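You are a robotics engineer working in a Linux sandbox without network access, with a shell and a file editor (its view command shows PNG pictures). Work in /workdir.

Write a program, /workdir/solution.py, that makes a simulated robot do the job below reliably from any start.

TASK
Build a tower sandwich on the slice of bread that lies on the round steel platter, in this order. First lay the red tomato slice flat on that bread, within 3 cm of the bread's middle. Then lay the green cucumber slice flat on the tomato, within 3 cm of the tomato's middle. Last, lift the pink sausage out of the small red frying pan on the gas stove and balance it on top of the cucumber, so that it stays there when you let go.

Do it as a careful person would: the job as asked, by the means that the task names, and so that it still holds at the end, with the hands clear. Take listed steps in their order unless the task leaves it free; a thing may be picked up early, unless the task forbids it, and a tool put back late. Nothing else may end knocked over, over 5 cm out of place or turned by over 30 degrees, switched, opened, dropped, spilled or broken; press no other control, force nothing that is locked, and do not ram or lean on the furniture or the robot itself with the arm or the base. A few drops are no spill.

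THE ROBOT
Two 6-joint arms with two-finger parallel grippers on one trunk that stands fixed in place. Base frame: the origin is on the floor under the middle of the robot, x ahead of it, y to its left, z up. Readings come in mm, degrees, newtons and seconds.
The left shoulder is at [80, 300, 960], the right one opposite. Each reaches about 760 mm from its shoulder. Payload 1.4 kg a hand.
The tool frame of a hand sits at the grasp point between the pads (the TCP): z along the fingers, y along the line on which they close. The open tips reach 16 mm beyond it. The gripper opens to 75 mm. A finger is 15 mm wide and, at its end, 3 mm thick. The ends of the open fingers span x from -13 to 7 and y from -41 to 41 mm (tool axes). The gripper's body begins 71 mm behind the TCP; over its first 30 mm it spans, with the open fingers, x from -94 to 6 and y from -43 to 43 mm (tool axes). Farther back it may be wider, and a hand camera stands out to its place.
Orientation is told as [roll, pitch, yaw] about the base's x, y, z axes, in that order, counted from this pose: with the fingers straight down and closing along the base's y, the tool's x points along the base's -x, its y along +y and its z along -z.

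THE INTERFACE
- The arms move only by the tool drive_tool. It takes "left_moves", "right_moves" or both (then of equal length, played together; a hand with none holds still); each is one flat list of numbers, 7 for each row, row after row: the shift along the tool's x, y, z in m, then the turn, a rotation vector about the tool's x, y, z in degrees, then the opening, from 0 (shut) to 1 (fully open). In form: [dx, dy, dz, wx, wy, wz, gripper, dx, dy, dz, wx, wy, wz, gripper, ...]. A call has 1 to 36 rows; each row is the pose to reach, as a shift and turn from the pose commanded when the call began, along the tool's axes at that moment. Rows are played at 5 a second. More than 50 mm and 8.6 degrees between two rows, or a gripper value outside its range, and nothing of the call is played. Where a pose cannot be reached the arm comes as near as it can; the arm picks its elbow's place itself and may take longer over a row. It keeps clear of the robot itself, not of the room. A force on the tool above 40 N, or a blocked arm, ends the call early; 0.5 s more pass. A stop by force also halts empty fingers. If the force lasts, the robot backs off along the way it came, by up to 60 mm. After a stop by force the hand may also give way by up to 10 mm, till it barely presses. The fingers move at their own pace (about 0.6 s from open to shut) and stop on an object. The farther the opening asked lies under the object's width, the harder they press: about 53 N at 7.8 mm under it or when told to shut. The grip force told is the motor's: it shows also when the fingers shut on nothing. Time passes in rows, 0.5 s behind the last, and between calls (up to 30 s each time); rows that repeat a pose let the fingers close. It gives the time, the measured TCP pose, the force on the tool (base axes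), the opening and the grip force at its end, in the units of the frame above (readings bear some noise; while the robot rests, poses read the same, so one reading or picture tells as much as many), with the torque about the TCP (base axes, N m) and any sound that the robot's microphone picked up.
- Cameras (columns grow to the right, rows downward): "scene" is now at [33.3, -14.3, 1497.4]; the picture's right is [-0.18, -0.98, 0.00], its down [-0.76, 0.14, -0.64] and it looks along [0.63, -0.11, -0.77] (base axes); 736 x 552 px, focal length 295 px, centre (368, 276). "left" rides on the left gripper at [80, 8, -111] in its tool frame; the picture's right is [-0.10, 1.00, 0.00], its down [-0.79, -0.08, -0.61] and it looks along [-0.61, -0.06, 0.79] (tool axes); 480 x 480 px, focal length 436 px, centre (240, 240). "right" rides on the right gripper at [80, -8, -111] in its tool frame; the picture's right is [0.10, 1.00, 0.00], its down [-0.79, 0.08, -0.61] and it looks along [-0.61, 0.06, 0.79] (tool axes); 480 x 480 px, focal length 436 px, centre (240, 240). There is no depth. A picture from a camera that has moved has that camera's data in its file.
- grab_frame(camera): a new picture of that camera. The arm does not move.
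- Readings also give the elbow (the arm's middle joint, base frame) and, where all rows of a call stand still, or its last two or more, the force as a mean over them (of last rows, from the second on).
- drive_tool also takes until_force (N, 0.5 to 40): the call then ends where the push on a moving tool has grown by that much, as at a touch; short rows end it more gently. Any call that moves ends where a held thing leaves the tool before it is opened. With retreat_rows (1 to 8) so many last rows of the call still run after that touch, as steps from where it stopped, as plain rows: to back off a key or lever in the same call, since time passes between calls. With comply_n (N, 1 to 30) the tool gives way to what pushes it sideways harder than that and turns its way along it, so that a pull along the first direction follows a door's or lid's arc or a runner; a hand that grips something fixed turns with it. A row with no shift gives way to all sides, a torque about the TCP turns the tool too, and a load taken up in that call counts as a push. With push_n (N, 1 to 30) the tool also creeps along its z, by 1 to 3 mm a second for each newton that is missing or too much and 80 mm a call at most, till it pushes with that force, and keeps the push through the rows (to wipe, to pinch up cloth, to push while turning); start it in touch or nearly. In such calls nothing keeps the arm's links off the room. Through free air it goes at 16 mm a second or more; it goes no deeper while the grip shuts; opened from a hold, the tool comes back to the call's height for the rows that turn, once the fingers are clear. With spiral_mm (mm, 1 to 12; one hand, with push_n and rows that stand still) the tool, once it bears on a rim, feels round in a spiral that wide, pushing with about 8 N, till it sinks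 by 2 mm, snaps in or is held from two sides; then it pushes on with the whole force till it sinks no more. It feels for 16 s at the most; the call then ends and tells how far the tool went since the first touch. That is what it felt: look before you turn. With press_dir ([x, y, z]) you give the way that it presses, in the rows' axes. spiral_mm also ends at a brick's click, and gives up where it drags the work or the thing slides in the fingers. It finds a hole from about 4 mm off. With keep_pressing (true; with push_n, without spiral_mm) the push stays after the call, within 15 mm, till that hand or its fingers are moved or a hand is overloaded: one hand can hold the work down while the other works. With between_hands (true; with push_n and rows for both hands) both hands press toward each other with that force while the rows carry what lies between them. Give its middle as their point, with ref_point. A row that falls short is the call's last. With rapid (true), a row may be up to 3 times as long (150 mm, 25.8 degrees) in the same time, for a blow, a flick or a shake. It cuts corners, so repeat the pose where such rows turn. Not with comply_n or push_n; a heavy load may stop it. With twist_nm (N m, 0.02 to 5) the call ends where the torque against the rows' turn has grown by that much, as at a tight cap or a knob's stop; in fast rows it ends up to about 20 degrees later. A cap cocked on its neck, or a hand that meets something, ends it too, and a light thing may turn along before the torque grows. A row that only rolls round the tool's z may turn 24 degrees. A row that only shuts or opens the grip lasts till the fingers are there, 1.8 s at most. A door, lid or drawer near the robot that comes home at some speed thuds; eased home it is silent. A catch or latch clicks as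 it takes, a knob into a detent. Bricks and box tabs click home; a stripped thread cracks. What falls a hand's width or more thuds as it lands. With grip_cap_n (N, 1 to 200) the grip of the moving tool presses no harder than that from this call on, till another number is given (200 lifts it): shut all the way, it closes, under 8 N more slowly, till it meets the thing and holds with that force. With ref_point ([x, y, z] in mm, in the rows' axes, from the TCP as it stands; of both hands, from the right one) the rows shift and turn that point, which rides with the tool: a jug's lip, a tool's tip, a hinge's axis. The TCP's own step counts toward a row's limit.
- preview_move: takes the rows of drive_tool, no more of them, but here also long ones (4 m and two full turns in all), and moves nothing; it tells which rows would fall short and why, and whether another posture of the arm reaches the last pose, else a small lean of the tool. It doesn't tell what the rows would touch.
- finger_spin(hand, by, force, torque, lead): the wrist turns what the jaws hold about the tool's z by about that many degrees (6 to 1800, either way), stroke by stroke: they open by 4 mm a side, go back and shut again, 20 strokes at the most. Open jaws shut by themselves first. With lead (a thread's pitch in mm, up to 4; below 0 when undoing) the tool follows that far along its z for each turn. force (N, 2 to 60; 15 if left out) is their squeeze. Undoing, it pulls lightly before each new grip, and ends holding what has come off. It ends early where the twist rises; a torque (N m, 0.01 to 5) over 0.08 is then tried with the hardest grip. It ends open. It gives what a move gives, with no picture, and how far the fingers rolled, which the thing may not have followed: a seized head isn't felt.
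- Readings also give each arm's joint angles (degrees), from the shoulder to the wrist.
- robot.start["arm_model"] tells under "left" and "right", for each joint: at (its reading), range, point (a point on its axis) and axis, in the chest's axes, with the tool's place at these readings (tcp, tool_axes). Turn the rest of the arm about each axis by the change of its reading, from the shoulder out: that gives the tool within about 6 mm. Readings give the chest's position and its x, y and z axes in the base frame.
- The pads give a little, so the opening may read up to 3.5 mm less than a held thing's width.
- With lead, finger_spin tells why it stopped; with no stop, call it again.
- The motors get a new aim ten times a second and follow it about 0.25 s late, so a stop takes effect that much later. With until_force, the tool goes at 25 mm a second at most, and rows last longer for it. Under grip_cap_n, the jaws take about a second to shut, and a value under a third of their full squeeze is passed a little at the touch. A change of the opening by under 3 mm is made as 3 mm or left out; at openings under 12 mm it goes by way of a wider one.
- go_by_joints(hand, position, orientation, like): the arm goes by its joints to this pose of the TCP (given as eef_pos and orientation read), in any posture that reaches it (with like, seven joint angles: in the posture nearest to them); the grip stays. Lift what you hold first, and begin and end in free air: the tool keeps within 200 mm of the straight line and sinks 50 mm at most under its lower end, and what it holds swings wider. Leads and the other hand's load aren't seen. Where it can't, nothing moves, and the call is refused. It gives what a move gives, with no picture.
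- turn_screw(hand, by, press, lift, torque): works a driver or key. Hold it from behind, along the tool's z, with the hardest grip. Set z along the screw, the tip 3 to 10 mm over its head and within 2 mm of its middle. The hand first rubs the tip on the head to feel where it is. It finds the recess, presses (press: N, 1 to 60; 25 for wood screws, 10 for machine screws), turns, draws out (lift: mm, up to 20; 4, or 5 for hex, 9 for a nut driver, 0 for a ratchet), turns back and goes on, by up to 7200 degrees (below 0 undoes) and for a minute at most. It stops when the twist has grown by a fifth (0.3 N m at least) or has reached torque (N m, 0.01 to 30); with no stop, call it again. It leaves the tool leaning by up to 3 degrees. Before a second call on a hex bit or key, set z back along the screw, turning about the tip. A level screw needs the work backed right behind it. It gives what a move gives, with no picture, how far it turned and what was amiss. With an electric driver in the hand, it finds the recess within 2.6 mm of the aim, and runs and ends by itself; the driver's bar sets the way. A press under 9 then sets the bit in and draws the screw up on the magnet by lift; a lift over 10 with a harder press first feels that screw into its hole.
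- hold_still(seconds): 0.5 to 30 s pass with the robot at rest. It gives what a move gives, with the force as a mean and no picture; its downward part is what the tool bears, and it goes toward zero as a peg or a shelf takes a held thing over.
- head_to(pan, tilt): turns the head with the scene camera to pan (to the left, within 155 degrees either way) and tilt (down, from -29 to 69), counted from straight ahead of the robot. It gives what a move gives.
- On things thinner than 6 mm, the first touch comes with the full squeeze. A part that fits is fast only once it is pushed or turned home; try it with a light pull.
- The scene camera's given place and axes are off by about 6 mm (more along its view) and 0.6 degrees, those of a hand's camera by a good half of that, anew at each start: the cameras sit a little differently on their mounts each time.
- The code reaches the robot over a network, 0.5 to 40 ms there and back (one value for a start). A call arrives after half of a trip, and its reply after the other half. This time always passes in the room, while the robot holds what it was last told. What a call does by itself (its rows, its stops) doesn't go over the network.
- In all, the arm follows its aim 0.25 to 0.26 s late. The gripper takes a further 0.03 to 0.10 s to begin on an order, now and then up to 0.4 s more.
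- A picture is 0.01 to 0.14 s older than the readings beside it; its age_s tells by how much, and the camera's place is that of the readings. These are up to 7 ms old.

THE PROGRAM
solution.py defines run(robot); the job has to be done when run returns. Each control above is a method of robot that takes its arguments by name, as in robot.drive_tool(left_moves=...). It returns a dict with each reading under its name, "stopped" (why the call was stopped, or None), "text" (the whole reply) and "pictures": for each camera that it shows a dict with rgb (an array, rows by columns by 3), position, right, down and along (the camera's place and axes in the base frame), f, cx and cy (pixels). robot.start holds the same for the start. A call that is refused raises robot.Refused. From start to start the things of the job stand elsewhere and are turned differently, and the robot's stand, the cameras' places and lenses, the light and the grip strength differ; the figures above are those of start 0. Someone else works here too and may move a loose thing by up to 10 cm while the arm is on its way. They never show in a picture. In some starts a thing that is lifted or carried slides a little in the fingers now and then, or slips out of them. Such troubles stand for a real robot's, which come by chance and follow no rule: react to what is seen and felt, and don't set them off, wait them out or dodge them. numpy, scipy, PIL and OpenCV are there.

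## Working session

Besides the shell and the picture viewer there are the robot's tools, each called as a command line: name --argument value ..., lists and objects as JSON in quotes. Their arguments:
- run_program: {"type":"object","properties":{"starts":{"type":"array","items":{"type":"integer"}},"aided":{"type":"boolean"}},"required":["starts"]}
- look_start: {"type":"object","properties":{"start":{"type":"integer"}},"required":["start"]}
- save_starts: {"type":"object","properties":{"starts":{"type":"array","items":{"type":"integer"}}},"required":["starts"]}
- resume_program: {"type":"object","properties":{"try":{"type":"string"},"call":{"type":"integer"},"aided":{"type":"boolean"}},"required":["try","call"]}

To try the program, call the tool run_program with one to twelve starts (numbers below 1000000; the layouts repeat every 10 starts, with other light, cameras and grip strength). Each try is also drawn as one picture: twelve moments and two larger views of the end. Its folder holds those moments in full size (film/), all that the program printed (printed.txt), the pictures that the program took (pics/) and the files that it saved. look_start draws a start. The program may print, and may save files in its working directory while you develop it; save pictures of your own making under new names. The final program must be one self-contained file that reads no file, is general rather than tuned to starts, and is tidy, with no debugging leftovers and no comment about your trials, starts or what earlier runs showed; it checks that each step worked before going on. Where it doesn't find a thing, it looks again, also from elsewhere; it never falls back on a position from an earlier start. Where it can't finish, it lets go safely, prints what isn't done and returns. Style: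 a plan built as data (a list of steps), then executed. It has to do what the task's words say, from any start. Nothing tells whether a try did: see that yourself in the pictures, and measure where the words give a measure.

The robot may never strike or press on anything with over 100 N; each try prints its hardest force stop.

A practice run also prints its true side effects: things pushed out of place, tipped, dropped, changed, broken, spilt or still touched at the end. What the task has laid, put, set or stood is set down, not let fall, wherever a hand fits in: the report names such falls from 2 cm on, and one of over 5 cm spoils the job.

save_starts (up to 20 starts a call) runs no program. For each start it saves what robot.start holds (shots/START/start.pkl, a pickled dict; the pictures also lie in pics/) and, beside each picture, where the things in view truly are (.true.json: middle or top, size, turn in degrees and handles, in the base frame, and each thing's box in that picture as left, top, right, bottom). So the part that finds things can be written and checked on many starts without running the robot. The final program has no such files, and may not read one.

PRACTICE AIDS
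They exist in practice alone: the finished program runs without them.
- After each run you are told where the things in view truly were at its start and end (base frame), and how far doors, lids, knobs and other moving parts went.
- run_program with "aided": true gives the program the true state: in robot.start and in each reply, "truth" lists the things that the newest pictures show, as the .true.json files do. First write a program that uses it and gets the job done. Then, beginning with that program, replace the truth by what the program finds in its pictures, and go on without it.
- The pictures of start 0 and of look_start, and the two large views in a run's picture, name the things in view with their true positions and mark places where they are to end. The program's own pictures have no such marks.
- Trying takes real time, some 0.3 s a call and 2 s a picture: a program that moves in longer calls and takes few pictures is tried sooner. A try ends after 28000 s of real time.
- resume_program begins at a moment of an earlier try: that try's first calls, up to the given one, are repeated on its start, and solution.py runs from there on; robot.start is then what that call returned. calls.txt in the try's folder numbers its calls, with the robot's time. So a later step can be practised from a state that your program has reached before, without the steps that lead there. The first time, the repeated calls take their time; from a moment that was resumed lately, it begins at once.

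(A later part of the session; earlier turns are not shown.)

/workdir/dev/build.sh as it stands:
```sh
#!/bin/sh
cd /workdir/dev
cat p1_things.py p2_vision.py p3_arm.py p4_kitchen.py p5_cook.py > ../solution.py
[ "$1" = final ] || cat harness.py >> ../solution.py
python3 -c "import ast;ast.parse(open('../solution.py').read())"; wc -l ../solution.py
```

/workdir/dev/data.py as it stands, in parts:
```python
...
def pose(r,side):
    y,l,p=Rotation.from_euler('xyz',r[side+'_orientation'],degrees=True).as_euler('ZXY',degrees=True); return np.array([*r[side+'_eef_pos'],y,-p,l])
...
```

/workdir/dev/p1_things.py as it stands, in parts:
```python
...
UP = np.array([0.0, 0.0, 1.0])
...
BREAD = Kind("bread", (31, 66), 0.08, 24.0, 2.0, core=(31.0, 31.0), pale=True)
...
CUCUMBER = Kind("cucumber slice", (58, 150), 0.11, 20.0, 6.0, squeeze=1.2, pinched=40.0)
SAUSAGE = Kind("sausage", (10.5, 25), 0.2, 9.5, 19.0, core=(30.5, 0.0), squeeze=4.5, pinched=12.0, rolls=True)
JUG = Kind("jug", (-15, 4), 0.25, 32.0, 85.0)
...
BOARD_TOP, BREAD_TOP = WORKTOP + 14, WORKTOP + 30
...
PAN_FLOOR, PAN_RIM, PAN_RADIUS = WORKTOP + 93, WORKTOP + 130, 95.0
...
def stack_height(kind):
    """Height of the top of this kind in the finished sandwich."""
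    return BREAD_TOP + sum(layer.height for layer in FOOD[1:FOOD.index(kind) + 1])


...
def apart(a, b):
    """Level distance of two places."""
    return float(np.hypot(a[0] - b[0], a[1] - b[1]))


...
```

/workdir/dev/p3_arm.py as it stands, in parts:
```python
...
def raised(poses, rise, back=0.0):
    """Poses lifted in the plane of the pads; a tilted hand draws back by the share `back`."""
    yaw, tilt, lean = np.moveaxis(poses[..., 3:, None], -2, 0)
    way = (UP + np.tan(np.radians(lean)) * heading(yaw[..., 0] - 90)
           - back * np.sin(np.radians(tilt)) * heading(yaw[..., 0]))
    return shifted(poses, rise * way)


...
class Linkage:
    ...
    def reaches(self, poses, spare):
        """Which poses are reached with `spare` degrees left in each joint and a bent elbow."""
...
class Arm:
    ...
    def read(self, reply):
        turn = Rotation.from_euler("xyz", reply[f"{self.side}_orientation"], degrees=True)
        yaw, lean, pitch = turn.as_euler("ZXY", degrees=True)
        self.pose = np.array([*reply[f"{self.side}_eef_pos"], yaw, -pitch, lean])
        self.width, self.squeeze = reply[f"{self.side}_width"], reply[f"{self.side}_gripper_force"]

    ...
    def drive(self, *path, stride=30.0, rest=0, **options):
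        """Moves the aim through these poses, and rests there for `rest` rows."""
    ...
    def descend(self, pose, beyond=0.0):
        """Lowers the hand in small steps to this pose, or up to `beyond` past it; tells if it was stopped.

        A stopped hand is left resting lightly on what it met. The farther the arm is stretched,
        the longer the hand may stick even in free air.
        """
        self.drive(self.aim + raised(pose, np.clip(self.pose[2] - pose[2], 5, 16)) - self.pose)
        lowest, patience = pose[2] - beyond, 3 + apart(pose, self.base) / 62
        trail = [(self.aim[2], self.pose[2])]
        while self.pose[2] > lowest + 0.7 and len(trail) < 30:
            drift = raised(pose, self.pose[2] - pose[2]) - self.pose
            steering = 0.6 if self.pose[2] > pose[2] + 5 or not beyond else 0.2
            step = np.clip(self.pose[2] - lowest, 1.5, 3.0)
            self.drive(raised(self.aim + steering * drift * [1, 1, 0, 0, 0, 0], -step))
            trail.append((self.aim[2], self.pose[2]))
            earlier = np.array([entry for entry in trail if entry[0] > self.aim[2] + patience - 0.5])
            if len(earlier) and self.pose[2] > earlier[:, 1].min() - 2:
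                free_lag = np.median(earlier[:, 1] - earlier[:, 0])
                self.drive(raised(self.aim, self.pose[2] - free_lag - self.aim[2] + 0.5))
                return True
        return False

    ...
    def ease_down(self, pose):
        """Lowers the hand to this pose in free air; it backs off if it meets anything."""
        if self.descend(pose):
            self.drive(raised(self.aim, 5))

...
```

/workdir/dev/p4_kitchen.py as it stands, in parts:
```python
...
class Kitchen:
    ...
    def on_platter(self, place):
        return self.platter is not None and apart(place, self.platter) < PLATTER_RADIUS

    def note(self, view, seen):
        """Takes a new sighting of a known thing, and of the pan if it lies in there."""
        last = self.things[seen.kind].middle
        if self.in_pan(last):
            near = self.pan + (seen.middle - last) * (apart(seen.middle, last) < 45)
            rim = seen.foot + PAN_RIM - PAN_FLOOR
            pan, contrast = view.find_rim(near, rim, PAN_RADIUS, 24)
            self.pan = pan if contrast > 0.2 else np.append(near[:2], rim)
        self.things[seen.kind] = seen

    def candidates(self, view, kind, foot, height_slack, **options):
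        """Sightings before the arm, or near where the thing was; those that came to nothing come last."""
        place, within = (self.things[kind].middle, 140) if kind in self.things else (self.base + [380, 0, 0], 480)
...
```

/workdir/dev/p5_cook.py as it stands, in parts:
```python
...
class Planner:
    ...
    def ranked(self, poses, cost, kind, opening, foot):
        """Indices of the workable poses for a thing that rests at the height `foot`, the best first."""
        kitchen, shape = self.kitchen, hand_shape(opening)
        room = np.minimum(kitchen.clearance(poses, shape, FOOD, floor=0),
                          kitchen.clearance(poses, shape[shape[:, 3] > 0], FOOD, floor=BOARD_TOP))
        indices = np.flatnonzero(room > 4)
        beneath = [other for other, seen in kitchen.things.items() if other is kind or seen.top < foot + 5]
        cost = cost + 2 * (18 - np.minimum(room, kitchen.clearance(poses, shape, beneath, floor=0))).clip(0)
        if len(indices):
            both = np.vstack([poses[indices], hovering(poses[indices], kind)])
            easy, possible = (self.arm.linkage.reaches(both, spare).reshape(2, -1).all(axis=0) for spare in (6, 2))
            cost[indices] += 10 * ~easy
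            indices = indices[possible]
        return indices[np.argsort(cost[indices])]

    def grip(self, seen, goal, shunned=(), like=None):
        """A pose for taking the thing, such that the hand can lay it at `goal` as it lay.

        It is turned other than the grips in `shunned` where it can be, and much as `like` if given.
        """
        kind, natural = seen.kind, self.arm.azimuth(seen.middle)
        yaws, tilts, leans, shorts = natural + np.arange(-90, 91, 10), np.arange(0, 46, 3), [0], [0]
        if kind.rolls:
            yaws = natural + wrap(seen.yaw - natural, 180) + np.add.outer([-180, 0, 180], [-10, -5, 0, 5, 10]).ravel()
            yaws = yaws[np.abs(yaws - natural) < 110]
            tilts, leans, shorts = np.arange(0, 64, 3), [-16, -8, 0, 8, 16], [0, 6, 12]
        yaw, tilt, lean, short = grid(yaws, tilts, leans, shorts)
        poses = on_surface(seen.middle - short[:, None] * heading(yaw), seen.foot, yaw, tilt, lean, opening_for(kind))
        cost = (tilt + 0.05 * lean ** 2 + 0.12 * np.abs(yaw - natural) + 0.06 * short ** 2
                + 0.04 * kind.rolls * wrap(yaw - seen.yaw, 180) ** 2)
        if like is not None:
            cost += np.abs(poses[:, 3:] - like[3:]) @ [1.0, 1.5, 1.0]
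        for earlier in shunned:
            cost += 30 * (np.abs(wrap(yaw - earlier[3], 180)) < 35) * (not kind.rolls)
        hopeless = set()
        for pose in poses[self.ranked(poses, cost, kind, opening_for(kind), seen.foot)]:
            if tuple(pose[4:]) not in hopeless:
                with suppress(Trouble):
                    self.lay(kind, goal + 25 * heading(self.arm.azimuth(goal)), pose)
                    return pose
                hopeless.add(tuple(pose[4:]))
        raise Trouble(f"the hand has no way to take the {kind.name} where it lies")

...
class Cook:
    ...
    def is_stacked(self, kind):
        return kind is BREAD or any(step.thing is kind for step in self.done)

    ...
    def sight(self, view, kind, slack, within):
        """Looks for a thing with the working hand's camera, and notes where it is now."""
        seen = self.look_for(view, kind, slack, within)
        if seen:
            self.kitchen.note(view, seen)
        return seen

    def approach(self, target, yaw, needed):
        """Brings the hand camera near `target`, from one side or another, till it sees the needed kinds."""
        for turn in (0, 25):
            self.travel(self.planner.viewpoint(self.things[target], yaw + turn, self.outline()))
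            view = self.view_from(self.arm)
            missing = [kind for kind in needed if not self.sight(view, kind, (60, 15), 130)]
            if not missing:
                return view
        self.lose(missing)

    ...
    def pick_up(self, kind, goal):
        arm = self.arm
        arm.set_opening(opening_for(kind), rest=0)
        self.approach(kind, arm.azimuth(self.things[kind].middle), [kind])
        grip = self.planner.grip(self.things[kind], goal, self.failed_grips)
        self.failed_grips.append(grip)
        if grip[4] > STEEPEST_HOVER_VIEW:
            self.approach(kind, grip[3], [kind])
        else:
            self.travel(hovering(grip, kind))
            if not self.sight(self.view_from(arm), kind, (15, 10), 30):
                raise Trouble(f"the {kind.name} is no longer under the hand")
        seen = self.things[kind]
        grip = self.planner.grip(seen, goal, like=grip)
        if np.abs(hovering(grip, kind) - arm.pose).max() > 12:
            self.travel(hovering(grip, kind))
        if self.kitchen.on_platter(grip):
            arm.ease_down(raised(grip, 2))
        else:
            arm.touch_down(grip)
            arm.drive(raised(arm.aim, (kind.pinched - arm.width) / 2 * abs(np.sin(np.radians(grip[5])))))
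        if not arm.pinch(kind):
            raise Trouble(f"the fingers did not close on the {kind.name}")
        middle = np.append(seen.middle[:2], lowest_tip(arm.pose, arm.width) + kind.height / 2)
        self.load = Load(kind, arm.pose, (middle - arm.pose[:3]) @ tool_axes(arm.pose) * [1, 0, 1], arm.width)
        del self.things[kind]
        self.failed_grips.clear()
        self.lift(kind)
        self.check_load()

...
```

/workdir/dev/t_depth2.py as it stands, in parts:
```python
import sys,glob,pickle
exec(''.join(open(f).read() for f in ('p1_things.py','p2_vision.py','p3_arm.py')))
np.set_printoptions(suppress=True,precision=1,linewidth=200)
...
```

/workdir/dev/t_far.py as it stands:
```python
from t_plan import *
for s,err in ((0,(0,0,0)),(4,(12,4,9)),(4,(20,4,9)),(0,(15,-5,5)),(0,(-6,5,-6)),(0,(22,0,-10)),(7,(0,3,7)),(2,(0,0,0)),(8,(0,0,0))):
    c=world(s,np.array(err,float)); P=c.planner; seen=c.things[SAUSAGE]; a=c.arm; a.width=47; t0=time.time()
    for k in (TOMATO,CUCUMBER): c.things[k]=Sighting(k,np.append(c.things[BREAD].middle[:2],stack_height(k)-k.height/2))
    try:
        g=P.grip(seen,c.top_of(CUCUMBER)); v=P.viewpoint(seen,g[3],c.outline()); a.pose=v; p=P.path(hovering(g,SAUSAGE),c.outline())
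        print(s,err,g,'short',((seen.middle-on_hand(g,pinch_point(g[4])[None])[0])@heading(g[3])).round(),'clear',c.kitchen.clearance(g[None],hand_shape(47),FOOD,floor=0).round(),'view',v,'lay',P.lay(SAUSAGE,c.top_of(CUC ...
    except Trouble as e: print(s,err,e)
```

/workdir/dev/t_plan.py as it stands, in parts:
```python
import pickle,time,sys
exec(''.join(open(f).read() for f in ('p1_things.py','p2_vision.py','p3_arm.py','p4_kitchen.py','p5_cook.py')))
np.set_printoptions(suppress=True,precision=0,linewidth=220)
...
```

```bash
cd /workdir/dev; for s in 1 4; do echo == $s; n=$(grep -n "DOWN.*'sau'" ../runs/020_start$s/debug.txt | head -1 | cut -d: -f1); sed -n "$((n-15)),$((n+3))p" ../runs/020_start$s/debug.txt | sed 's/  */ /g' | cut -c1-140; done; python3 - <<'E'
import pickle,numpy as np
for s in (0,1,4):
    L=pickle.load(open(f'/workdir/runs/020_start{s}/log.pkl','rb'))
    print(s,[(r['n'],round(r['right_eef_pos'][0]),r['right_joint angles'][3]) for r in L[1:] if r['call']=='drive_tool' and r['right_eef_pos'][0]>715][:14])
E
```

```text
== 1
GRIP [ 724.3 -347.7 903.7 -37.8 54. 8. ]
PATH 11 zmax 1031.0
 #104 t145 at [ 701.7 -340.1 953.3 -37.4 53.9 8.1] lag [-0.5 -1.1 2.6] w 47.7 F [2.2, -0.3, 0.7] 0.0
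 #105 t146 at [ 720.3 -345.2 921.3 -37.9 53.7 7.9] lag [-3.2 3.2 4.1] w 47.7 F [-14.9, -0.3, -1.1] 0.1
 #106 t146 at [ 724.4 -347.5 919.6 -38. 54.1 8.1] lag [-0.9 3.2 5.4] w 47.7 F [-8.6, 0.9, -0.8] 0.1
 #107 t147 at [ 724.3 -349.4 912.1 -38.2 54.1 8.2] lag [-0.4 2.2 0.9] w 47.7 F [-15.1, -0.2, -2.0] 0.1
 #108 t148 at [ 724.4 -349.4 912.5 -38.2 54.2 8.2] lag [-0.1 1.4 4.3] w 47.7 F [-2.1, -0.5, 0.2] 0.2
 #109 t149 at [ 724.4 -348.1 909.5 -38.1 54.2 8.3] lag [0.1 1.9 4.3] w 47.7 F [9.9, 0.0, 1.9] 0.0
 #110 t149 at [ 724.6 -348.7 907.6 -38.1 54.3 8.3] lag [0.4 1.2 5.4] w 47.7 F [3.2, 0.2, 0.7] 0.0
 #111 t150 at [ 725.7 -348.2 907.5 -38. 54.6 8.5] lag [1.4 1.2 8.3] w 47.7 F [0.1, 0.0, 2.0] 0.1
 #112 t151 at [ 727.7 -348.3 907.6 -37.9 55.2 9. ] lag [ 3.5 0.8 11.4] w 47.7 F [3.1, -0.2, 1.5] 0.0
 #113 t152 at [ 730.6 -347.5 907.4 -37.7 56.1 9.6] lag [ 6.9 1.2 14.2] w 47.7 F [10.6, 0.3, 1.9] 0.0
 #114 t152 at [ 732.6 -348.4 907.2 -37.7 56.7 10.2] lag [ 9.9 0.1 17. ] w 47.7 F [7.9, 0.6, 3.7] 0.1
 #115 t153 at [ 732.3 -347.7 906.9 -37.7 57.2 10.3] lag [11.1 0.4 19.7] w 47.7 F [10.3, -0.8, 4.2] 0.0
 #116 t154 at [ 726.9 -350.3 907.7 -38.2 55.9 9.2] lag [ 7. -0.4 4.6] w 47.7 F [2.0, 0.3, -0.7] 0.0
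DOWN [ 726.9 -350.3 907.7 -38.2 55.9 9.2] off [ 2.6 -2.6 4. ] press 1.0 tip 889.0 {'sau': [738.0, -348.0, 903.0]}
 #117 t155 at [ 726.6 -349.9 907.6 -38.2 55.9 9.2] lag [ 6.5 -0.3 7. ] w 47.7 F [7.2, -0.2, 1.2] 0.1
 #118 t157 at [ 723.7 -349.6 905.9 -37.9 55. 8.7] lag [3.6 0. 5.3] w 27.0 F [6.0, 0.7, 2.1] 0.1
 #119 t159 at [ 724.2 -349.2 906.3 -38. 55.1 8.7] lag [4.1 0.4 5.7] w 11.9 F [4.8, -0.4, 1.4] 4.9
== 4
PAN [-8. 24. 27.5]
sight sausage [ 745.7 -296.4 917. ] y140 m1.00 err[ 7.7 1.6 14. ]
GRIP [ 736.3 -290.9 921.5 -30.5 60. 0. ]
PATH 12 zmax 1063.0
 #194 t270 at [ 715.3 -278.8 968.1 -30.1 59.5 0. ] lag [ 0. -0.3 -0.4] w 47.0 F [6.3, 1.0, 3.3] 0.0
 #195 t271 at [ 738.1 -286. 947.1 -30.7 61.6 1. ] lag [1.8 4.6 9.1] w 47.0 F [-10.9, -0.2, -0.7] 0.1
 #196 t272 at [ 733.5 -290.9 921. -31. 59.4 -1. ] lag [ -1.7 2.6 -14. ] w 47.0 F [11.6, 2.0, 0.5] 0.0
 #197 t272 at [ 734.5 -290.9 921.7 -31.1 59.8 -0.7] lag [ -1.3 2.6 -10.3] w 47.0 F [9.1, 1.5, -0.5] 0.1
 #198 t273 at [ 735.1 -290.8 918. -31.1 59.8 -0.7] lag [ -1. 2.7 -11. ] w 47.0 F [9.1, 1.7, 0.7] 0.1
 #199 t274 at [ 735.3 -291.5 917.5 -31.1 59.9 -0.6] lag [-1.1 2.1 -8.5] w 47.0 F [1.0, 0.6, -0.4] 0.1
 #200 t275 at [ 737.2 -291.4 917.7 -31.1 60.5 -0.1] lag [ 0.6 2. -5.3] w 47.0 F [14.3, 3.8, 0.3] 0.1
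 #201 t275 at [ 738. -291.1 916.7 -31. 60.8 0.1] lag [ 1.6 2.2 -3.3] w 47.0 F [-2.0, -0.3, -0.1] 0.1
 #202 t276 at [ 738.5 -290.8 917. -31.1 61.2 0.4] lag [2.4 2.5 0. ] w 47.0 F [12.1, 1.8, 1.3] 0.0
 #203 t277 at [ 740.1 -290.7 916.2 -31.1 61.6 0.8] lag [4.5 2.6 2.2] w 47.0 F [9.4, 1.5, 1.8] 0.1
 #204 t278 at [ 735.6 -291.2 929.8 -31.1 61. 0.3] lag [-0. 2.1 2.5] w 47.0 F [-11.4, -2.2, -1.1] 0.1
DOWN [ 735.6 -291.2 929.8 -31.1 61. 0.3] off [-0.7 -0.3 8.3] press 1.0 tip 915.8 {'sau': [738.0, -298.0, 903.0]}
 #205 t278 at [ 735.6 -291.4 930.6 -31.1 61.1 0.3] lag [-0. 1.9 3.3] w 47.0 F [-6.8, -0.6, -0.3] 0.0
 #206 t280 at [ 735.3 -291.8 930.5 -31. 60.9 0.2] lag [-0.3 1.5 3.2] w 25.2 F [-4.6, -0.3, -0.2] 0.1
 #207 t283 at [ 735.5 -291.9 930.7 -31. 61. 0.3] lag [-0.1 1.4 3.4] w 0.0 F [0.1, -0.1, 0.6] 45.8
0 [(130, 722, 36.7), (131, 723, 38.1), (132, 722, 39.3), (133, 722, 40.2), (134, 722, 40.9), (135, 723, 41.1), (136, 724, 41.2), (137, 724, 42.1), (138, 728, 43.3), (139, 730, 44.4), (140, 731, 45.7), (141, 730, 47.3), (142, 731, 48.2), (143, 722, 48.1)]
1 [(105, 720, 34.3), (106, 724, 31.5), (107, 724, 34.5), (108, 724, 34.7), (109, 724, 36.0), (110, 725, 36.7), (111, 726, 36.9), (112, 728, 37.7), (113, 731, 38.7), (114, 733, 40.0), (115, 732, 41.7), (116, 727, 40.8), (117, 727, 40.9), (118, 724, 41.0)]
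4 [(194, 715, 33.4), (195, 738, 22.2), (196, 734, 25.9), (197, 734, 27.3), (198, 735, 28.0), (199, 735, 29.1), (200, 737, 29.7), (201, 738, 31.2), (202, 738, 32.9), (203, 740, 33.5), (204, 736, 31.2), (205, 736, 31.2), (206, 735, 31.0), (207, 736, 30.9)]
```

```bash
cd /workdir/dev; python3 - <<'E'
def rep(f,a,b):
    s=open(f).read(); assert s.count(a)==1,(f,a,s.count(a)); open(f,'w').write(s.replace(a,b))
rep('p1_things.py','squeeze=4.5, pinched=12.0','squeeze=2.0, pinched=14.0')
rep('p3_arm.py','''            if len(earlier) and self.pose[2] > earlier[:, 1].min() - 2:
                free_lag = np.median(earlier[:, 1] - earlier[:, 0])
                self.drive(raised(self.aim, self.pose[2] - free_lag - self.aim[2] + 0.5))
                return True
''','''            lag = self.pose[2] - self.aim[2]
            if len(earlier) and self.pose[2] > earlier[:, 1].min() - 2 and lag > patience / 2:
                free_lag = np.clip(np.median(earlier[:, 1] - earlier[:, 0]), 2.5, lag)
                self.drive(raised(self.aim, lag - free_lag + 0.5))
                return True
''')
rep('p4_kitchen.py','''            self.pan = pan if contrast > 0.2 else np.append(near[:2], rim)
''','''            pan = pan if contrast > 0.2 else np.append(near[:2], rim)
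            # The fingertips' height is off by about half as much as that of a view from farther back.
            excess = UP * (seen.foot - PAN_FLOOR) / 2
            self.pan, seen = pan - excess, replace(seen, middle=seen.middle - excess)
''')
rep('p5_cook.py','''            easy, possible = (self.arm.linkage.reaches(both, spare).reshape(2, -1).all(axis=0) for spare in (6, 2))
            cost[indices] += 10 * ~easy
''','''            easy, fair, possible = (self.arm.linkage.reaches(both, spare).reshape(2, -1).all(axis=0)
                                    for spare in (6, 4, 2))
            cost[indices] += 8 * ~easy + 16 * ~fair
''')
rep('p5_cook.py','[0, 6, 12]','[0, 5, 10]')
rep('p5_cook.py','0.06 * short ** 2','0.3 * short ** 2')
rep('p5_cook.py','''            missing = [kind for kind in needed if not self.sight(view, kind, (60, 15), 130)]
''','''            missing = [kind for kind in needed
                       if not self.sight(view, kind, (60, 15 if self.is_stacked(kind) else 60), 130)]
''')
rep('p5_cook.py','kind, (15, 10), 30)','kind, (15, 30), 30)')
rep('p5_cook.py','''        if self.kitchen.on_platter(grip):
            arm.ease_down(raised(grip, 2))
''','''        if apart(seen.middle, self.things[BREAD].middle) < 45:
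            arm.ease_down(raised(grip, BREAD_TOP + 3 - seen.foot))
''')
E
grep -n "def inspect" -A16 p5_cook.py | head -30; python3 t_far.py
```

```text
384:    def inspect(self, step, yaw):
385-        """Whether the step's thing is seen to lie on its base; earlier steps are checked again."""
386-        self.arm.set_opening(FULL_OPENING, rest=0)
387-        view = self.approach(BREAD, yaw, [step.thing, step.base])
388-        upper, lower = self.things[step.thing], self.things[step.base]
389-        for earlier in PLAN[PLAN.index(step)::-1]:
390-            if earlier is not step:
391-                upper, lower = lower, self.sight(view, earlier.base, (30, 15), 70)
392-            if upper and lower:
393-                upper = view.at_height(upper, lower.top + upper.kind.height / 2)
394-                lies_right = apart(upper.middle, lower.middle) <= earlier.tolerance
395-                (self.done.add if lies_right else self.done.discard)(earlier)
396-        return step in self.done
397-
398-    def top_of(self, kind):
399-        return np.append(self.things[kind].middle[:2], stack_height(kind))
400-
0 (0, 0, 0) [ 730. -343.  912.  -36.   54.    8.] short 0.0 clear [12.] view [ 599. -308. 1049.  -16.   40.    0.] lay [34. 54.  8.] 1.0
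4 (12, 4, 9) [ 740. -289.  920.  -31.   60.    8.] short -0.0 clear [5.] view [ 584. -262. 1074.  -11.   40.    0.] lay [38. 60.  8.] 1.2
4 (20, 4, 9) [ 748. -289.  920.  -31.   60.    8.] short -0.0 clear [5.] view [ 567. -257. 1091.  -11.   40.    0.] lay [38. 60.  8.] 1.3
0 (15, -5, 5) [ 743. -348.  916.  -31.   60.    8.] short -0.0 clear [5.] view [ 587. -321. 1070.  -11.   40.    0.] lay [34. 60.  8.] 1.2
0 (-6, 5, -6) [ 724. -338.  906.  -36.   54.    8.] short 0.0 clear [12.] view [ 618. -310. 1027.  -16.   40.    0.] lay [34. 54.  8.] 1.0
0 (22, 0, -10) [ 746. -342.  905.  -36.   54.   16.] short 5.0 clear [4.] view [ 597. -301. 1055.  -16.   40.    0.] lay [34. 54. 16.] 1.0
7 (0, 3, 7) [ 681. -291.  920.  -41.   48.    8.] short -0.0 clear [19.] view [ 597. -260. 1012.  -21.   35.    0.] lay [42. 48.  8.] 1.0
2 (0, 0, 0) [ 634. -346.  914.  -41.   33.    8.] short -0.0 clear [24.] view [ 603. -317.  972.  -41.   35.    0.] lay [42. 33.  8.] 1.0
8 (0, 0, 0) [ 585. -298.  914.  -41.   21.    8.] short -0.0 clear [21.] view [ 553. -268.  965.  -41.   25.    0.] lay [51. 21.  8.] 1.0
```

```bash
cd /workdir/dev; cat > rep.py <<'E'
def rep(f,a,b):
    s=open(f).read(); assert s.count(a)==1,(f,a,s.count(a)); open(f,'w').write(s.replace(a,b))
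E
python3 - <<'E'
from rep import rep
rep('p5_cook.py','''        if apart(seen.middle, self.things[BREAD].middle) < 45:
            arm.ease_down(raised(grip, BREAD_TOP + 3 - seen.foot))
''','''        layers = [stack_height(other) for other, under in self.things.items()
                  if self.is_stacked(other) and apart(seen.middle, under.middle) < other.width / 2]
        if layers:
            arm.ease_down(raised(grip, max(layers) + 2 - seen.foot))
''')
E
./build.sh
```

```text
1180 ../solution.py
```

run_program --starts '[4,5,9,0,3,8,102,107]' --aided true

```text
start 4: the program ran to its end; ended at 476 s after 300 calls; force stops 0; side effects: cucumber doesn't lie flat; picture: runs/021_start4/film.png
truly, at the start (base frame, mm): slice of tomato middle [491.0, -456.0, 804.0], turned -46.0 degrees; slice of bread middle [468.0, 23.0, 824.0]; slice of cucumber middle [420.0, -170.0, 817.0], turned 180.0 degrees; steel platter middle [468.0, 25.0, 825.0], turned 180.0 degrees; chopping board middle [463.0, -38.0, 807.0], turned 180.0 degrees; right press dial middle [611.0, -65.0, 864.0], turned to 0.0 degrees (shut 0.0, open 240.0); drip tray middle [629.0, 96.0, 915.0], turned 180.0 degrees; red frying pan middle [651.0, -270.0, 920.0], turned 174.0 degrees
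truly, at the end (base frame, mm): slice of tomato middle [466.0, 33.0, 835.0], turned 12.0 degrees; slice of bread middle [470.0, 21.0, 824.0]; slice of cucumber middle [452.0, 81.0, 831.0], turned 57.0 degrees; sausage middle [446.0, 86.0, 845.0]; steel platter middle [468.0, 25.0, 825.0], turned 180.0 degrees; left press dial middle [611.0, 200.0, 864.0], turned to 0.0 degrees (shut 0.0, open 240.0); drip tray middle [629.0, 96.0, 915.0], turned 180.0 degrees; chopping board middle [463.0, -38.0, 807.0], turned 180.0 degrees; slice of bread middle [719.0, 163.0, 979.0]; slice of bread middle [720.0, 163.0, 966.0]; slice of bread middle [719.0, 164.0, 991.0]; slice of bread middle [718.0, 163.0, 1004.0]; right press dial middle [611.0, -65.0, 864.0], turned to 0.0 degrees (shut 0.0, open 240.0); jug lid middle [452.0, -630.0, 980.0], turned 180.0 degrees; drink jug middle [452.0, -630.0, 883.0], turned 180.0 degrees; left press lid middle [817.0, 216.0, 1051.0], turned to 17.5 degrees (shut 0.0, open 42.0)
truly, parts that move: right press dial turns from 0 (shut) to 240 (open) degrees: 0 at the start, 0 to 0 on the way, 0 at the end; left press dial turns from 0 (shut) to 240 (open) degrees: 0 at the start, 0 to 0 on the way, 0 at the end; left press lid turns from 0 (shut) to 42 (open) degrees: 17.5 at the start, 17.5 to 17.5 on the way, 17.5 at the end; cartridge lever slides from 0 (shut) to 30 (open) mm: 30 at the start, 30 to 30 on the way, 30 at the end; stove knob turns from 0 (shut) to 150 (open) degrees: 0 at the start, 0 to 0 on the way, 0 at the end; cartridge cover turns from 0 (shut) to 92 (open) degrees: -0 at the start, -0 to -0 on the way, -0 at the end; griddle dial turns from 0 (shut) to 240 (open) degrees: 0 at the start, 0 to 0 on the way, 0 at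 the end; right press lid turns from 0 (shut) to 42 (open) degrees: 20.5 at the start, 20.5 to 20.5 on the way, 20.5 at the end
The tomato slice lies on the bread.
The cucumber slice lies on the tomato slice.
Trouble with the sausage: the sausage is not in its place on the cucumber slice.
The sausage lies on the cucumber slice.
Trouble with the cucumber slice: the hand has no way to take the cucumber slice where it lies.
Trouble with the cucumber slice: the hand has no way to take the cucumber slice where it lies.
Trouble with the cucumber slice: the hand has no way to take the cucumber slice where it lies.
Trouble with the cucumber slice: the hand has no way to take the cucumber slice where it lies.
Trouble with the cucumber slice: the hand has no way to take the cucumber slice where it lies.
Trouble with the cucumber slice: the hand has no way to take the cucumber slice where it lies.
Trouble with the cucumber slice: the hand has no way to take the cucumber slice where it lies.
Trouble with the cucumber slice: the hand has no way to take the cucumber slice where it lies.
Not done: the cucumber slice does not lie on the tomato slice.

start 5: the program ran to its end; ended at 546 s after 368 calls; force stops 0; side effects: cucumber broken; platter was pushed out of place; cucumber doesn't lie flat; picture: runs/021_start5/film.png
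truly, at the start (base frame, mm): slice of tomato middle [412.0, -505.0, 804.0], turned -79.0 degrees; slice of bread middle [468.0, -26.0, 824.0]; slice of cucumber middle [420.0, -220.0, 817.0], turned -180.0 degrees; sausage middle [738.0, -348.0, 903.0]; steel platter middle [468.0, -25.0, 825.0], turned -180.0 degrees; jug lid middle [452.0, -680.0, 980.0], turned -180.0 degrees; chopping board middle [463.0, -88.0, 807.0], turned -180.0 degrees; drink jug middle [452.0, -680.0, 883.0], turned -180.0 degrees; drip tray middle [628.0, 46.0, 915.0], turned -180.0 degrees; left press dial middle [611.0, 150.0, 864.0], turned to 0.0 degrees (shut 0.0, open 240.0); right press dial middle [611.0, -115.0, 864.0], turned to 0.0 degrees (shut 0.0, open 240.0); stove knob middle [604.0, -575.0, 846.0], turned to 0.0 degrees (shut 0.0, open 150.0); cartridge lever middle [605.0, -506.0, 828.0], slid to 30.0 (shut 0.0, open 30.0)
truly, at the end (base frame, mm): slice of tomato middle [386.0, -51.0, 835.0], turned 1.0 degrees; slice of bread middle [389.0, -54.0, 824.0]; slice of cucumber middle [327.0, -73.0, 832.0], turned -153.0 degrees; sausage middle [314.0, -53.0, 840.0]; steel platter middle [393.0, -40.0, 825.0], turned -158.0 degrees; left press dial middle [611.0, 150.0, 864.0], turned to 0.0 degrees (shut 0.0, open 240.0); drip tray middle [628.0, 46.0, 915.0], turned -180.0 degrees; chopping board middle [463.0, -88.0, 807.0], turned -180.0 degrees; slice of bread middle [719.0, 113.0, 979.0]; slice of bread middle [719.0, 114.0, 966.0]; slice of bread middle [719.0, 114.0, 991.0]; right press dial middle [611.0, -115.0, 864.0], turned to 0.0 degrees (shut 0.0, open 240.0); slice of bread middle [717.0, 114.0, 1004.0]; jug lid middle [452.0, -680.0, 980.0],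 turned -180.0 degrees; drink jug middle [452.0, -680.0, 883.0], turned -180.0 degrees
truly, parts that move: left press dial turns from 0 (shut) to 240 (open) degrees: 0 at the start, 0 to 0 on the way, 0 at the end; right press dial turns from 0 (shut) to 240 (open) degrees: 0 at the start, 0 to 0 on the way, 0 at the end; stove knob turns from 0 (shut) to 150 (open) degrees: 0 at the start, 0 to 0 on the way, 0 at the end; cartridge lever slides from 0 (shut) to 30 (open) mm: 30 at the start, 30 to 30 on the way, 30 at the end; left press lid turns from 0 (shut) to 42 (open) degrees: 17.5 at the start, 17.5 to 17.5 on the way, 17.5 at the end; right press lid turns from 0 (shut) to 42 (open) degrees: 20.5 at the start, 20.5 to 20.5 on the way, 20.5 at the end; cartridge cover turns from 0 (shut) to 92 (open) degrees: -0 at the start, -0 to -0 on the way, -0 at the end
Trouble with the tomato slice: the tomato slice is not in its place on the bread.
The tomato slice lies on the bread.
Trouble with the cucumber slice: the cucumber slice slipped out of the hand.
The cucumber slice lies on the tomato slice.
Trouble with the sausage: the sausage is not in its place on the cucumber slice.
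The sausage lies on the cucumber slice.
Trouble with the cucumber slice: the fingers did not close on the cucumber slice.
Trouble with the cucumber slice: stopped in row 2 (right hand): the held thing left the tool.
Trouble with the cucumber slice: the fingers did not close on the cucumber slice.
Trouble with the cucumber slice: the cucumber slice is not where it was seen.
Trouble with the cucumber slice: the cucumber slice is not where it was seen.
Trouble with the cucumber slice: the cucumber slice is not where it was seen.
Not done: the cucumber slice does not lie on the tomato slice.

start 9: the program ran to its end; ended at 205 s after 155 calls; force stops 0; side effects: none; picture: runs/021_start9/film.png
truly, at the start (base frame, mm): slice of tomato middle [343.0, -414.0, 804.0], turned 128.0 degrees; slice of bread middle [368.0, -27.0, 824.0]; slice of cucumber middle [320.0, -220.0, 817.0], turned 180.0 degrees; sausage middle [638.0, -348.0, 903.0]; steel platter middle [368.0, -25.0, 825.0], turned 180.0 degrees; chopping board middle [363.0, -88.0, 807.0], turned 180.0 degrees; drip tray middle [529.0, 46.0, 915.0], turned 180.0 degrees; left press dial middle [511.0, 150.0, 864.0], turned to 0.0 degrees (shut 0.0, open 240.0); right press dial middle [511.0, -115.0, 864.0], turned to 0.0 degrees (shut 0.0, open 240.0); red frying pan middle [551.0, -320.0, 920.0], turned 174.0 degrees; stove knob middle [504.0, -575.0, 846.0], turned to 0.0 degrees (shut 0.0, open 150.0); gas stove middle [651.0, -429.0, 844.0], turned 180.0 degrees; drink jug middle [352.0, -680.0, 883.0], turned 180.0 degrees
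truly, at the end (base frame, mm): slice of tomato middle [368.0, -24.0, 834.0], turned -163.0 degrees; slice of bread middle [368.0, -27.0, 824.0]; slice of cucumber middle [356.0, -31.0, 841.0], turned -154.0 degrees; sausage middle [367.0, -29.0, 854.0]; steel platter middle [368.0, -25.0, 825.0], turned 180.0 degrees; left press dial middle [511.0, 150.0, 864.0], turned to 0.0 degrees (shut 0.0, open 240.0); drip tray middle [529.0, 46.0, 915.0], turned 180.0 degrees; chopping board middle [363.0, -88.0, 807.0], turned 180.0 degrees; slice of bread middle [619.0, 113.0, 966.0]; slice of bread middle [619.0, 113.0, 979.0]; right press dial middle [511.0, -115.0, 864.0], turned to 0.0 degrees (shut 0.0, open 240.0); slice of bread middle [619.0, 114.0, 991.0]; slice of bread middle [618.0, 113.0, 1004.0]; jug lid middle [352.0, -680.0, 980.0], turned 180.0 degrees; drink jug middle [352.0, -680.0, 883.0], turned 180.0 degrees; left press lid middle [717.0, 166.0, 1051.0], turned to 17.5 degrees (shut 0.0, open 42.0)
truly, parts that move: left press dial turns from 0 (shut) to 240 (open) degrees: 0 at the start, 0 to 0 on the way, 0 at the end; right press dial turns from 0 (shut) to 240 (open) degrees: 0 at the start, 0 to 0 on the way, 0 at the end; stove knob turns from 0 (shut) to 150 (open) degrees: 0 at the start, 0 to 0 on the way, 0 at the end; right counter drawer slides from 0 (shut) to 380 (open) mm: 0 at the start, 0 to 0 on the way, 0 at the end; left press lid turns from 0 (shut) to 42 (open) degrees: 17.5 at the start, 17.5 to 17.5 on the way, 17.5 at the end; cartridge lever slides from 0 (shut) to 30 (open) mm: 30 at the start, 30 to 30 on the way, 30 at the end; right press lid turns from 0 (shut) to 42 (open) degrees: 20.5 at the start, 20.5 to 20.5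 on the way, 20.5 at the end; cartridge cover turns from 0 (shut) to 92 (open) degrees: -0 at the start, -0 to -0 on the way, -0 at the end
The tomato slice lies on the bread.
The cucumber slice lies on the tomato slice.
The sausage lies on the cucumber slice.

start 0: the program ran to its end; ended at 219 s after 172 calls; force stops 0; side effects: none; picture: runs/021_start0/film.png
truly, at the start (base frame, mm): slice of tomato middle [410.0, -439.0, 804.0], turned 165.0 degrees; slice of bread middle [468.0, -27.0, 824.0]; slice of cucumber middle [420.0, -220.0, 817.0], turned 180.0 degrees; chopping board middle [463.0, -88.0, 807.0], turned 180.0 degrees; steel platter middle [468.0, -25.0, 825.0], turned 180.0 degrees; right press dial middle [611.0, -115.0, 864.0], turned to 0.0 degrees (shut 0.0, open 240.0); left press dial middle [611.0, 150.0, 864.0], turned to 0.0 degrees (shut 0.0, open 240.0); drip tray middle [629.0, 46.0, 915.0], turned 180.0 degrees
truly, at the end (base frame, mm): slice of tomato middle [473.0, -24.0, 834.0], turned -140.0 degrees; slice of bread middle [468.0, -27.0, 824.0]; slice of cucumber middle [470.0, -24.0, 841.0], turned -159.0 degrees; sausage middle [474.0, -20.0, 855.0]; steel platter middle [468.0, -25.0, 825.0], turned 180.0 degrees; left press dial middle [611.0, 150.0, 864.0], turned to 0.0 degrees (shut 0.0, open 240.0); drip tray middle [629.0, 46.0, 915.0], turned 180.0 degrees; chopping board middle [463.0, -88.0, 807.0], turned 180.0 degrees; slice of bread middle [719.0, 113.0, 979.0]; slice of bread middle [719.0, 113.0, 966.0]; slice of bread middle [719.0, 114.0, 991.0]; slice of bread middle [718.0, 113.0, 1004.0]; right press dial middle [611.0, -115.0, 864.0], turned to 0.0 degrees (shut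 0.0, open 240.0); jug lid middle [452.0, -680.0, 980.0], turned 180.0 degrees; left press lid middle [817.0, 166.0, 1051.0], turned to 17.5 degrees (shut 0.0, open 42.0); drink jug middle [452.0, -680.0, 883.0], turned 180.0 degrees
truly, parts that move: right press dial turns from 0 (shut) to 240 (open) degrees: 0 at the start, 0 to 0 on the way, 0 at the end; left press dial turns from 0 (shut) to 240 (open) degrees: 0 at the start, 0 to 0 on the way, 0 at the end; cartridge lever slides from 0 (shut) to 30 (open) mm: 30 at the start, 30 to 30 on the way, 30 at the end; stove knob turns from 0 (shut) to 150 (open) degrees: 0 at the start, 0 to 0 on the way, 0 at the end; left press lid turns from 0 (shut) to 42 (open) degrees: 17.5 at the start, 17.5 to 17.5 on the way, 17.5 at the end; right press lid turns from 0 (shut) to 42 (open) degrees: 20.5 at the start, 20.5 to 20.5 on the way, 20.5 at the end; cartridge cover turns from 0 (shut) to 92 (open) degrees: -0 at the start, -0 to -0 on the way, -0 at the end
The tomato slice lies on the bread.
The cucumber slice lies on the tomato slice.
The sausage lies on the cucumber slice.

start 3: the program ran to its end; ended at 191 s after 150 calls; force stops 0; side effects: none; picture: runs/021_start3/film.png
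truly, at the start (base frame, mm): slice of tomato middle [360.0, -377.0, 804.0], turned 162.0 degrees; slice of bread middle [368.0, -27.0, 824.0]; slice of cucumber middle [320.0, -220.0, 817.0], turned 180.0 degrees; sausage middle [638.0, -348.0, 903.0]; chopping board middle [363.0, -88.0, 807.0], turned 180.0 degrees; right press dial middle [511.0, -115.0, 864.0], turned to 0.0 degrees (shut 0.0, open 240.0); left press dial middle [511.0, 150.0, 864.0], turned to 0.0 degrees (shut 0.0, open 240.0); steel platter middle [368.0, -25.0, 825.0], turned 180.0 degrees; red frying pan middle [551.0, -320.0, 920.0], turned 174.0 degrees; drip tray middle [529.0, 46.0, 915.0], turned 180.0 degrees; slice of bread middle [618.0, 113.0, 1004.0]; slice of bread middle [619.0, 114.0, 991.0]; slice of bread middle [619.0, 113.0, 979.0]; slice of bread middle [619.0, 113.0, 966.0]; cartridge lever middle [505.0, -507.0, 828.0], slid to 30.0 (shut 0.0, open 30.0); slice of bread middle [562.0, 537.0, 810.0]
truly, at the end (base frame, mm): slice of tomato middle [361.0, -25.0, 834.0], turned -143.0 degrees; slice of bread middle [368.0, -27.0, 824.0]; slice of cucumber middle [359.0, -25.0, 841.0], turned -154.0 degrees; sausage middle [365.0, -27.0, 854.0]; steel platter middle [368.0, -25.0, 825.0], turned 180.0 degrees; left press dial middle [511.0, 150.0, 864.0], turned to 0.0 degrees (shut 0.0, open 240.0); drip tray middle [529.0, 46.0, 915.0], turned 180.0 degrees; chopping board middle [363.0, -88.0, 807.0], turned 180.0 degrees; jug lid middle [352.0, -680.0, 980.0], turned 180.0 degrees; slice of bread middle [619.0, 113.0, 966.0]; slice of bread middle [619.0, 113.0, 979.0]; right press dial middle [511.0, -115.0, 864.0], turned to 0.0 degrees (shut 0.0, open 240.0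); slice of bread middle [619.0, 114.0, 991.0]; slice of bread middle [618.0, 113.0, 1004.0]; drink jug middle [352.0, -680.0, 883.0], turned 180.0 degrees; left press lid middle [717.0, 166.0, 1051.0], turned to 17.5 degrees (shut 0.0, open 42.0)
truly, parts that move: right press dial turns from 0 (shut) to 240 (open) degrees: 0 at the start, 0 to 0 on the way, 0 at the end; left press dial turns from 0 (shut) to 240 (open) degrees: 0 at the start, 0 to 0 on the way, 0 at the end; cartridge lever slides from 0 (shut) to 30 (open) mm: 30 at the start, 30 to 30 on the way, 30 at the end; stove knob turns from 0 (shut) to 150 (open) degrees: 0 at the start, 0 to 0 on the way, 0 at the end; right counter drawer slides from 0 (shut) to 380 (open) mm: 0 at the start, 0 to 0 on the way, 0 at the end; left press lid turns from 0 (shut) to 42 (open) degrees: 17.5 at the start, 17.5 to 17.5 on the way, 17.5 at the end; right press lid turns from 0 (shut) to 42 (open) degrees: 20.5 at the start, 20.5 to 20.5 on the way, 20.5 at the end; cartridge cover turns from 0 (shut) to 92 (open) degrees: -0 at the start, -0 to -0 on the way, -0 at the end
The tomato slice lies on the bread.
The cucumber slice lies on the tomato slice.
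The sausage lies on the cucumber slice.

start 8: the program ran to its end; ended at 199 s after 157 calls; force stops 0; side effects: none; picture: runs/021_start8/film.png
truly, at the start (base frame, mm): slice of tomato middle [224.0, -364.0, 804.0], turned 73.0 degrees; slice of bread middle [318.0, 23.0, 824.0]; slice of cucumber middle [270.0, -170.0, 817.0], turned 180.0 degrees; steel platter middle [318.0, 25.0, 825.0], turned 180.0 degrees; chopping board middle [313.0, -38.0, 807.0], turned 180.0 degrees; drip tray middle [479.0, 96.0, 915.0], turned 180.0 degrees; right press dial middle [461.0, -65.0, 864.0], turned to 0.0 degrees (shut 0.0, open 240.0); left press dial middle [461.0, 200.0, 864.0], turned to 0.0 degrees (shut 0.0, open 240.0); red frying pan middle [501.0, -270.0, 920.0], turned 174.0 degrees; cartridge lever middle [455.0, -457.0, 828.0], slid to 30.0 (shut 0.0, open 30.0); gas stove middle [601.0, -379.0, 844.0], turned 180.0 degrees; right press lid middle [670.0, -28.0, 1058.0], turned to 20.5 degrees (shut 0.0, open 42.0); stove knob middle [454.0, -525.0, 846.0], turned to 0.0 degrees (shut 0.0, open 150.0); left press lid middle [667.0, 216.0, 1051.0], turned to 17.5 degrees (shut 0.0, open 42.0)
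truly, at the end (base frame, mm): slice of tomato middle [318.0, 24.0, 834.0], turned 123.0 degrees; slice of bread middle [318.0, 23.0, 824.0]; slice of cucumber middle [319.0, 26.0, 841.0], turned -179.0 degrees; sausage middle [326.0, 26.0, 854.0]; steel platter middle [318.0, 25.0, 825.0], turned 180.0 degrees; left press dial middle [461.0, 200.0, 864.0], turned to 0.0 degrees (shut 0.0, open 240.0); drip tray middle [479.0, 96.0, 915.0], turned 180.0 degrees; chopping board middle [313.0, -38.0, 807.0], turned 180.0 degrees; jug lid middle [302.0, -630.0, 980.0], turned 180.0 degrees; drink jug middle [302.0, -630.0, 883.0], turned 180.0 degrees; right press dial middle [461.0, -65.0, 864.0], turned to 0.0 degrees (shut 0.0, open 240.0); slice of bread middle [570.0, 163.0, 966.0]; slice of bread middle [569.0, 163.0, 979.0]; slice of bread middle [569.0, 164.0, 991.0]; slice of bread middle [568.0, 163.0, 1004.0]; griddle dial middle [403.0, -745.0, 925.0], turned to 0.0 degrees (shut 0.0, open 240.0)
truly, parts that move: right press dial turns from 0 (shut) to 240 (open) degrees: 0 at the start, 0 to 0 on the way, 0 at the end; left press dial turns from 0 (shut) to 240 (open) degrees: 0 at the start, 0 to 0 on the way, 0 at the end; cartridge lever slides from 0 (shut) to 30 (open) mm: 30 at the start, 30 to 30 on the way, 30 at the end; right press lid turns from 0 (shut) to 42 (open) degrees: 20.5 at the start, 20.5 to 20.5 on the way, 20.5 at the end; stove knob turns from 0 (shut) to 150 (open) degrees: 0 at the start, 0 to 0 on the way, 0 at the end; left press lid turns from 0 (shut) to 42 (open) degrees: 17.5 at the start, 17.5 to 17.5 on the way, 17.5 at the end; right counter drawer slides from 0 (shut) to 380 (open) mm: 0 at the start, 0 to 0 on the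 way, 0 at the end; griddle dial turns from 0 (shut) to 240 (open) degrees: 0 at the start, 0 to 0 on the way, 0 at the end
The tomato slice lies on the bread.
The cucumber slice lies on the tomato slice.
The sausage lies on the cucumber slice.

start 102: the program ran to its end; ended at 211 s after 144 calls; force stops 0; side effects: slice of tomato was let fall 3 cm into its place; picture: runs/021_start102/film.png
truly, at the start (base frame, mm): slice of tomato middle [363.0, -488.0, 804.0], turned 42.0 degrees; slice of bread middle [368.0, -27.0, 824.0]; slice of cucumber middle [320.0, -220.0, 817.0], turned 180.0 degrees; sausage middle [638.0, -348.0, 903.0]; steel platter middle [368.0, -25.0, 825.0], turned 180.0 degrees; chopping board middle [363.0, -88.0, 807.0], turned 180.0 degrees; drip tray middle [529.0, 46.0, 915.0], turned 180.0 degrees; left press dial middle [511.0, 150.0, 864.0], turned to 0.0 degrees (shut 0.0, open 240.0); red frying pan middle [551.0, -320.0, 920.0], turned 174.0 degrees; cartridge lever middle [505.0, -507.0, 828.0], slid to 30.0 (shut 0.0, open 30.0); right press dial middle [511.0, -115.0, 864.0], turned to 0.0 degrees (shut 0.0, open 240.0); drink jug middle [352.0, -680.0, 883.0], turned 180.0 degrees; gas stove middle [651.0, -429.0, 844.0], turned 180.0 degrees; cartridge cover middle [650.0, -571.0, 883.0], turned to -0.0 degrees (shut 0.0, open 92.0)
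truly, at the end (base frame, mm): slice of tomato middle [371.0, -25.0, 834.0], turned 122.0 degrees; slice of bread middle [368.0, -26.0, 824.0]; slice of cucumber middle [367.0, -30.0, 841.0], turned -155.0 degrees; sausage middle [368.0, -29.0, 855.0]; steel platter middle [368.0, -25.0, 825.0], turned 180.0 degrees; left press dial middle [511.0, 150.0, 864.0], turned to 0.0 degrees (shut 0.0, open 240.0); drip tray middle [529.0, 46.0, 915.0], turned 180.0 degrees; chopping board middle [363.0, -88.0, 807.0], turned 180.0 degrees; slice of bread middle [619.0, 113.0, 966.0]; slice of bread middle [619.0, 113.0, 979.0]; right press dial middle [511.0, -115.0, 864.0], turned to 0.0 degrees (shut 0.0, open 240.0); jug lid middle [352.0, -680.0, 980.0], turned 180.0 degrees; slice of bread middle [619.0, 114.0, 991.0]; slice of bread middle [618.0, 113.0, 1004.0]; drink jug middle [352.0, -680.0, 883.0], turned 180.0 degrees; left press lid middle [717.0, 166.0, 1051.0], turned to 17.5 degrees (shut 0.0, open 42.0)
truly, parts that move: left press dial turns from 0 (shut) to 240 (open) degrees: 0 at the start, 0 to 0 on the way, 0 at the end; cartridge lever slides from 0 (shut) to 30 (open) mm: 30 at the start, 30 to 30 on the way, 30 at the end; right press dial turns from 0 (shut) to 240 (open) degrees: 0 at the start, 0 to 0 on the way, 0 at the end; cartridge cover turns from 0 (shut) to 92 (open) degrees: -0 at the start, -0 to -0 on the way, -0 at the end; right counter drawer slides from 0 (shut) to 380 (open) mm: 0 at the start, 0 to 0 on the way, 0 at the end; left press lid turns from 0 (shut) to 42 (open) degrees: 17.5 at the start, 17.5 to 17.5 on the way, 17.5 at the end; stove knob turns from 0 (shut) to 150 (open) degrees: 0 at the start, 0 to 0 on the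 way, 0 at the end; right press lid turns from 0 (shut) to 42 (open) degrees: 20.5 at the start, 20.5 to 20.5 on the way, 20.5 at the end
Trouble with the tomato slice: stopped in row 27 (right hand): the held thing left the tool.
The tomato slice lies on the bread.
The cucumber slice lies on the tomato slice.
The sausage lies on the cucumber slice.

start 107: the program ran to its end; ended at 210 s after 138 calls; force stops 0; side effects: none; picture: runs/021_start107/film.png
truly, at the start (base frame, mm): slice of tomato middle [473.0, -439.0, 804.0], turned 19.0 degrees; slice of bread middle [418.0, 23.0, 824.0]; slice of cucumber middle [370.0, -170.0, 817.0], turned 180.0 degrees; steel platter middle [418.0, 25.0, 825.0], turned 180.0 degrees; chopping board middle [413.0, -38.0, 807.0], turned 180.0 degrees; right press dial middle [561.0, -65.0, 864.0], turned to 0.0 degrees (shut 0.0, open 240.0); drip tray middle [579.0, 96.0, 915.0], turned 180.0 degrees; red frying pan middle [601.0, -270.0, 920.0], turned 174.0 degrees; slice of bread middle [668.0, 163.0, 1004.0]; cartridge lever middle [555.0, -457.0, 828.0], slid to 30.0 (shut 0.0, open 30.0)
truly, at the end (base frame, mm): slice of tomato middle [427.0, 16.0, 834.0], turned 65.0 degrees; slice of bread middle [418.0, 23.0, 824.0]; slice of cucumber middle [422.0, 10.0, 841.0], turned -167.0 degrees; sausage middle [430.0, 4.0, 854.0]; steel platter middle [418.0, 25.0, 825.0], turned 180.0 degrees; left press dial middle [561.0, 200.0, 864.0], turned to 0.0 degrees (shut 0.0, open 240.0); drip tray middle [579.0, 96.0, 915.0], turned 180.0 degrees; chopping board middle [413.0, -38.0, 807.0], turned 180.0 degrees; slice of bread middle [670.0, 163.0, 966.0]; slice of bread middle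 [669.0, 163.0, 979.0]; slice of bread middle [669.0, 164.0, 991.0]; slice of bread middle [668.0, 163.0, 1004.0]; right press dial middle [561.0, -65.0, 864.0], turned to 0.0 degrees (shut 0.0, open 240.0); jug lid middle [402.0, -630.0, 980.0], turned 180.0 degrees; drink jug middle [402.0, -630.0, 883.0], turned 180.0 degrees; left press lid middle [767.0, 216.0, 1051.0], turned to 17.5 degrees (shut 0.0, open 42.0)
truly, parts that move: right press dial turns from 0 (shut) to 240 (open) degrees: 0 at the start, 0 to 0 on the way, 0 at the end; cartridge lever slides from 0 (shut) to 30 (open) mm: 30 at the start, 30 to 30 on the way, 30 at the end; left press dial turns from 0 (shut) to 240 (open) degrees: 0 at the start, 0 to 0 on the way, 0 at the end; left press lid turns from 0 (shut) to 42 (open) degrees: 17.5 at the start, 17.5 to 17.5 on the way, 17.5 at the end; stove knob turns from 0 (shut) to 150 (open) degrees: 0 at the start, 0 to 0 on the way, 0 at the end; cartridge cover turns from 0 (shut) to 92 (open) degrees: -0 at the start, -0 to -0 on the way, -0 at the end; right press lid turns from 0 (shut) to 42 (open) degrees: 20.5 at the start, 20.5 to 20.5 on the way, 20.5 at the end; griddle dial turns from 0 (shut) to 240 (open) degrees: 0 at the start, 0 to 0 on the way, 0 at the end
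Trouble with the tomato slice: stopped in row 27 (right hand): the held thing left the tool.
The tomato slice lies on the bread.
The cucumber slice lies on the tomato slice.
The sausage lies on the cucumber slice.
```

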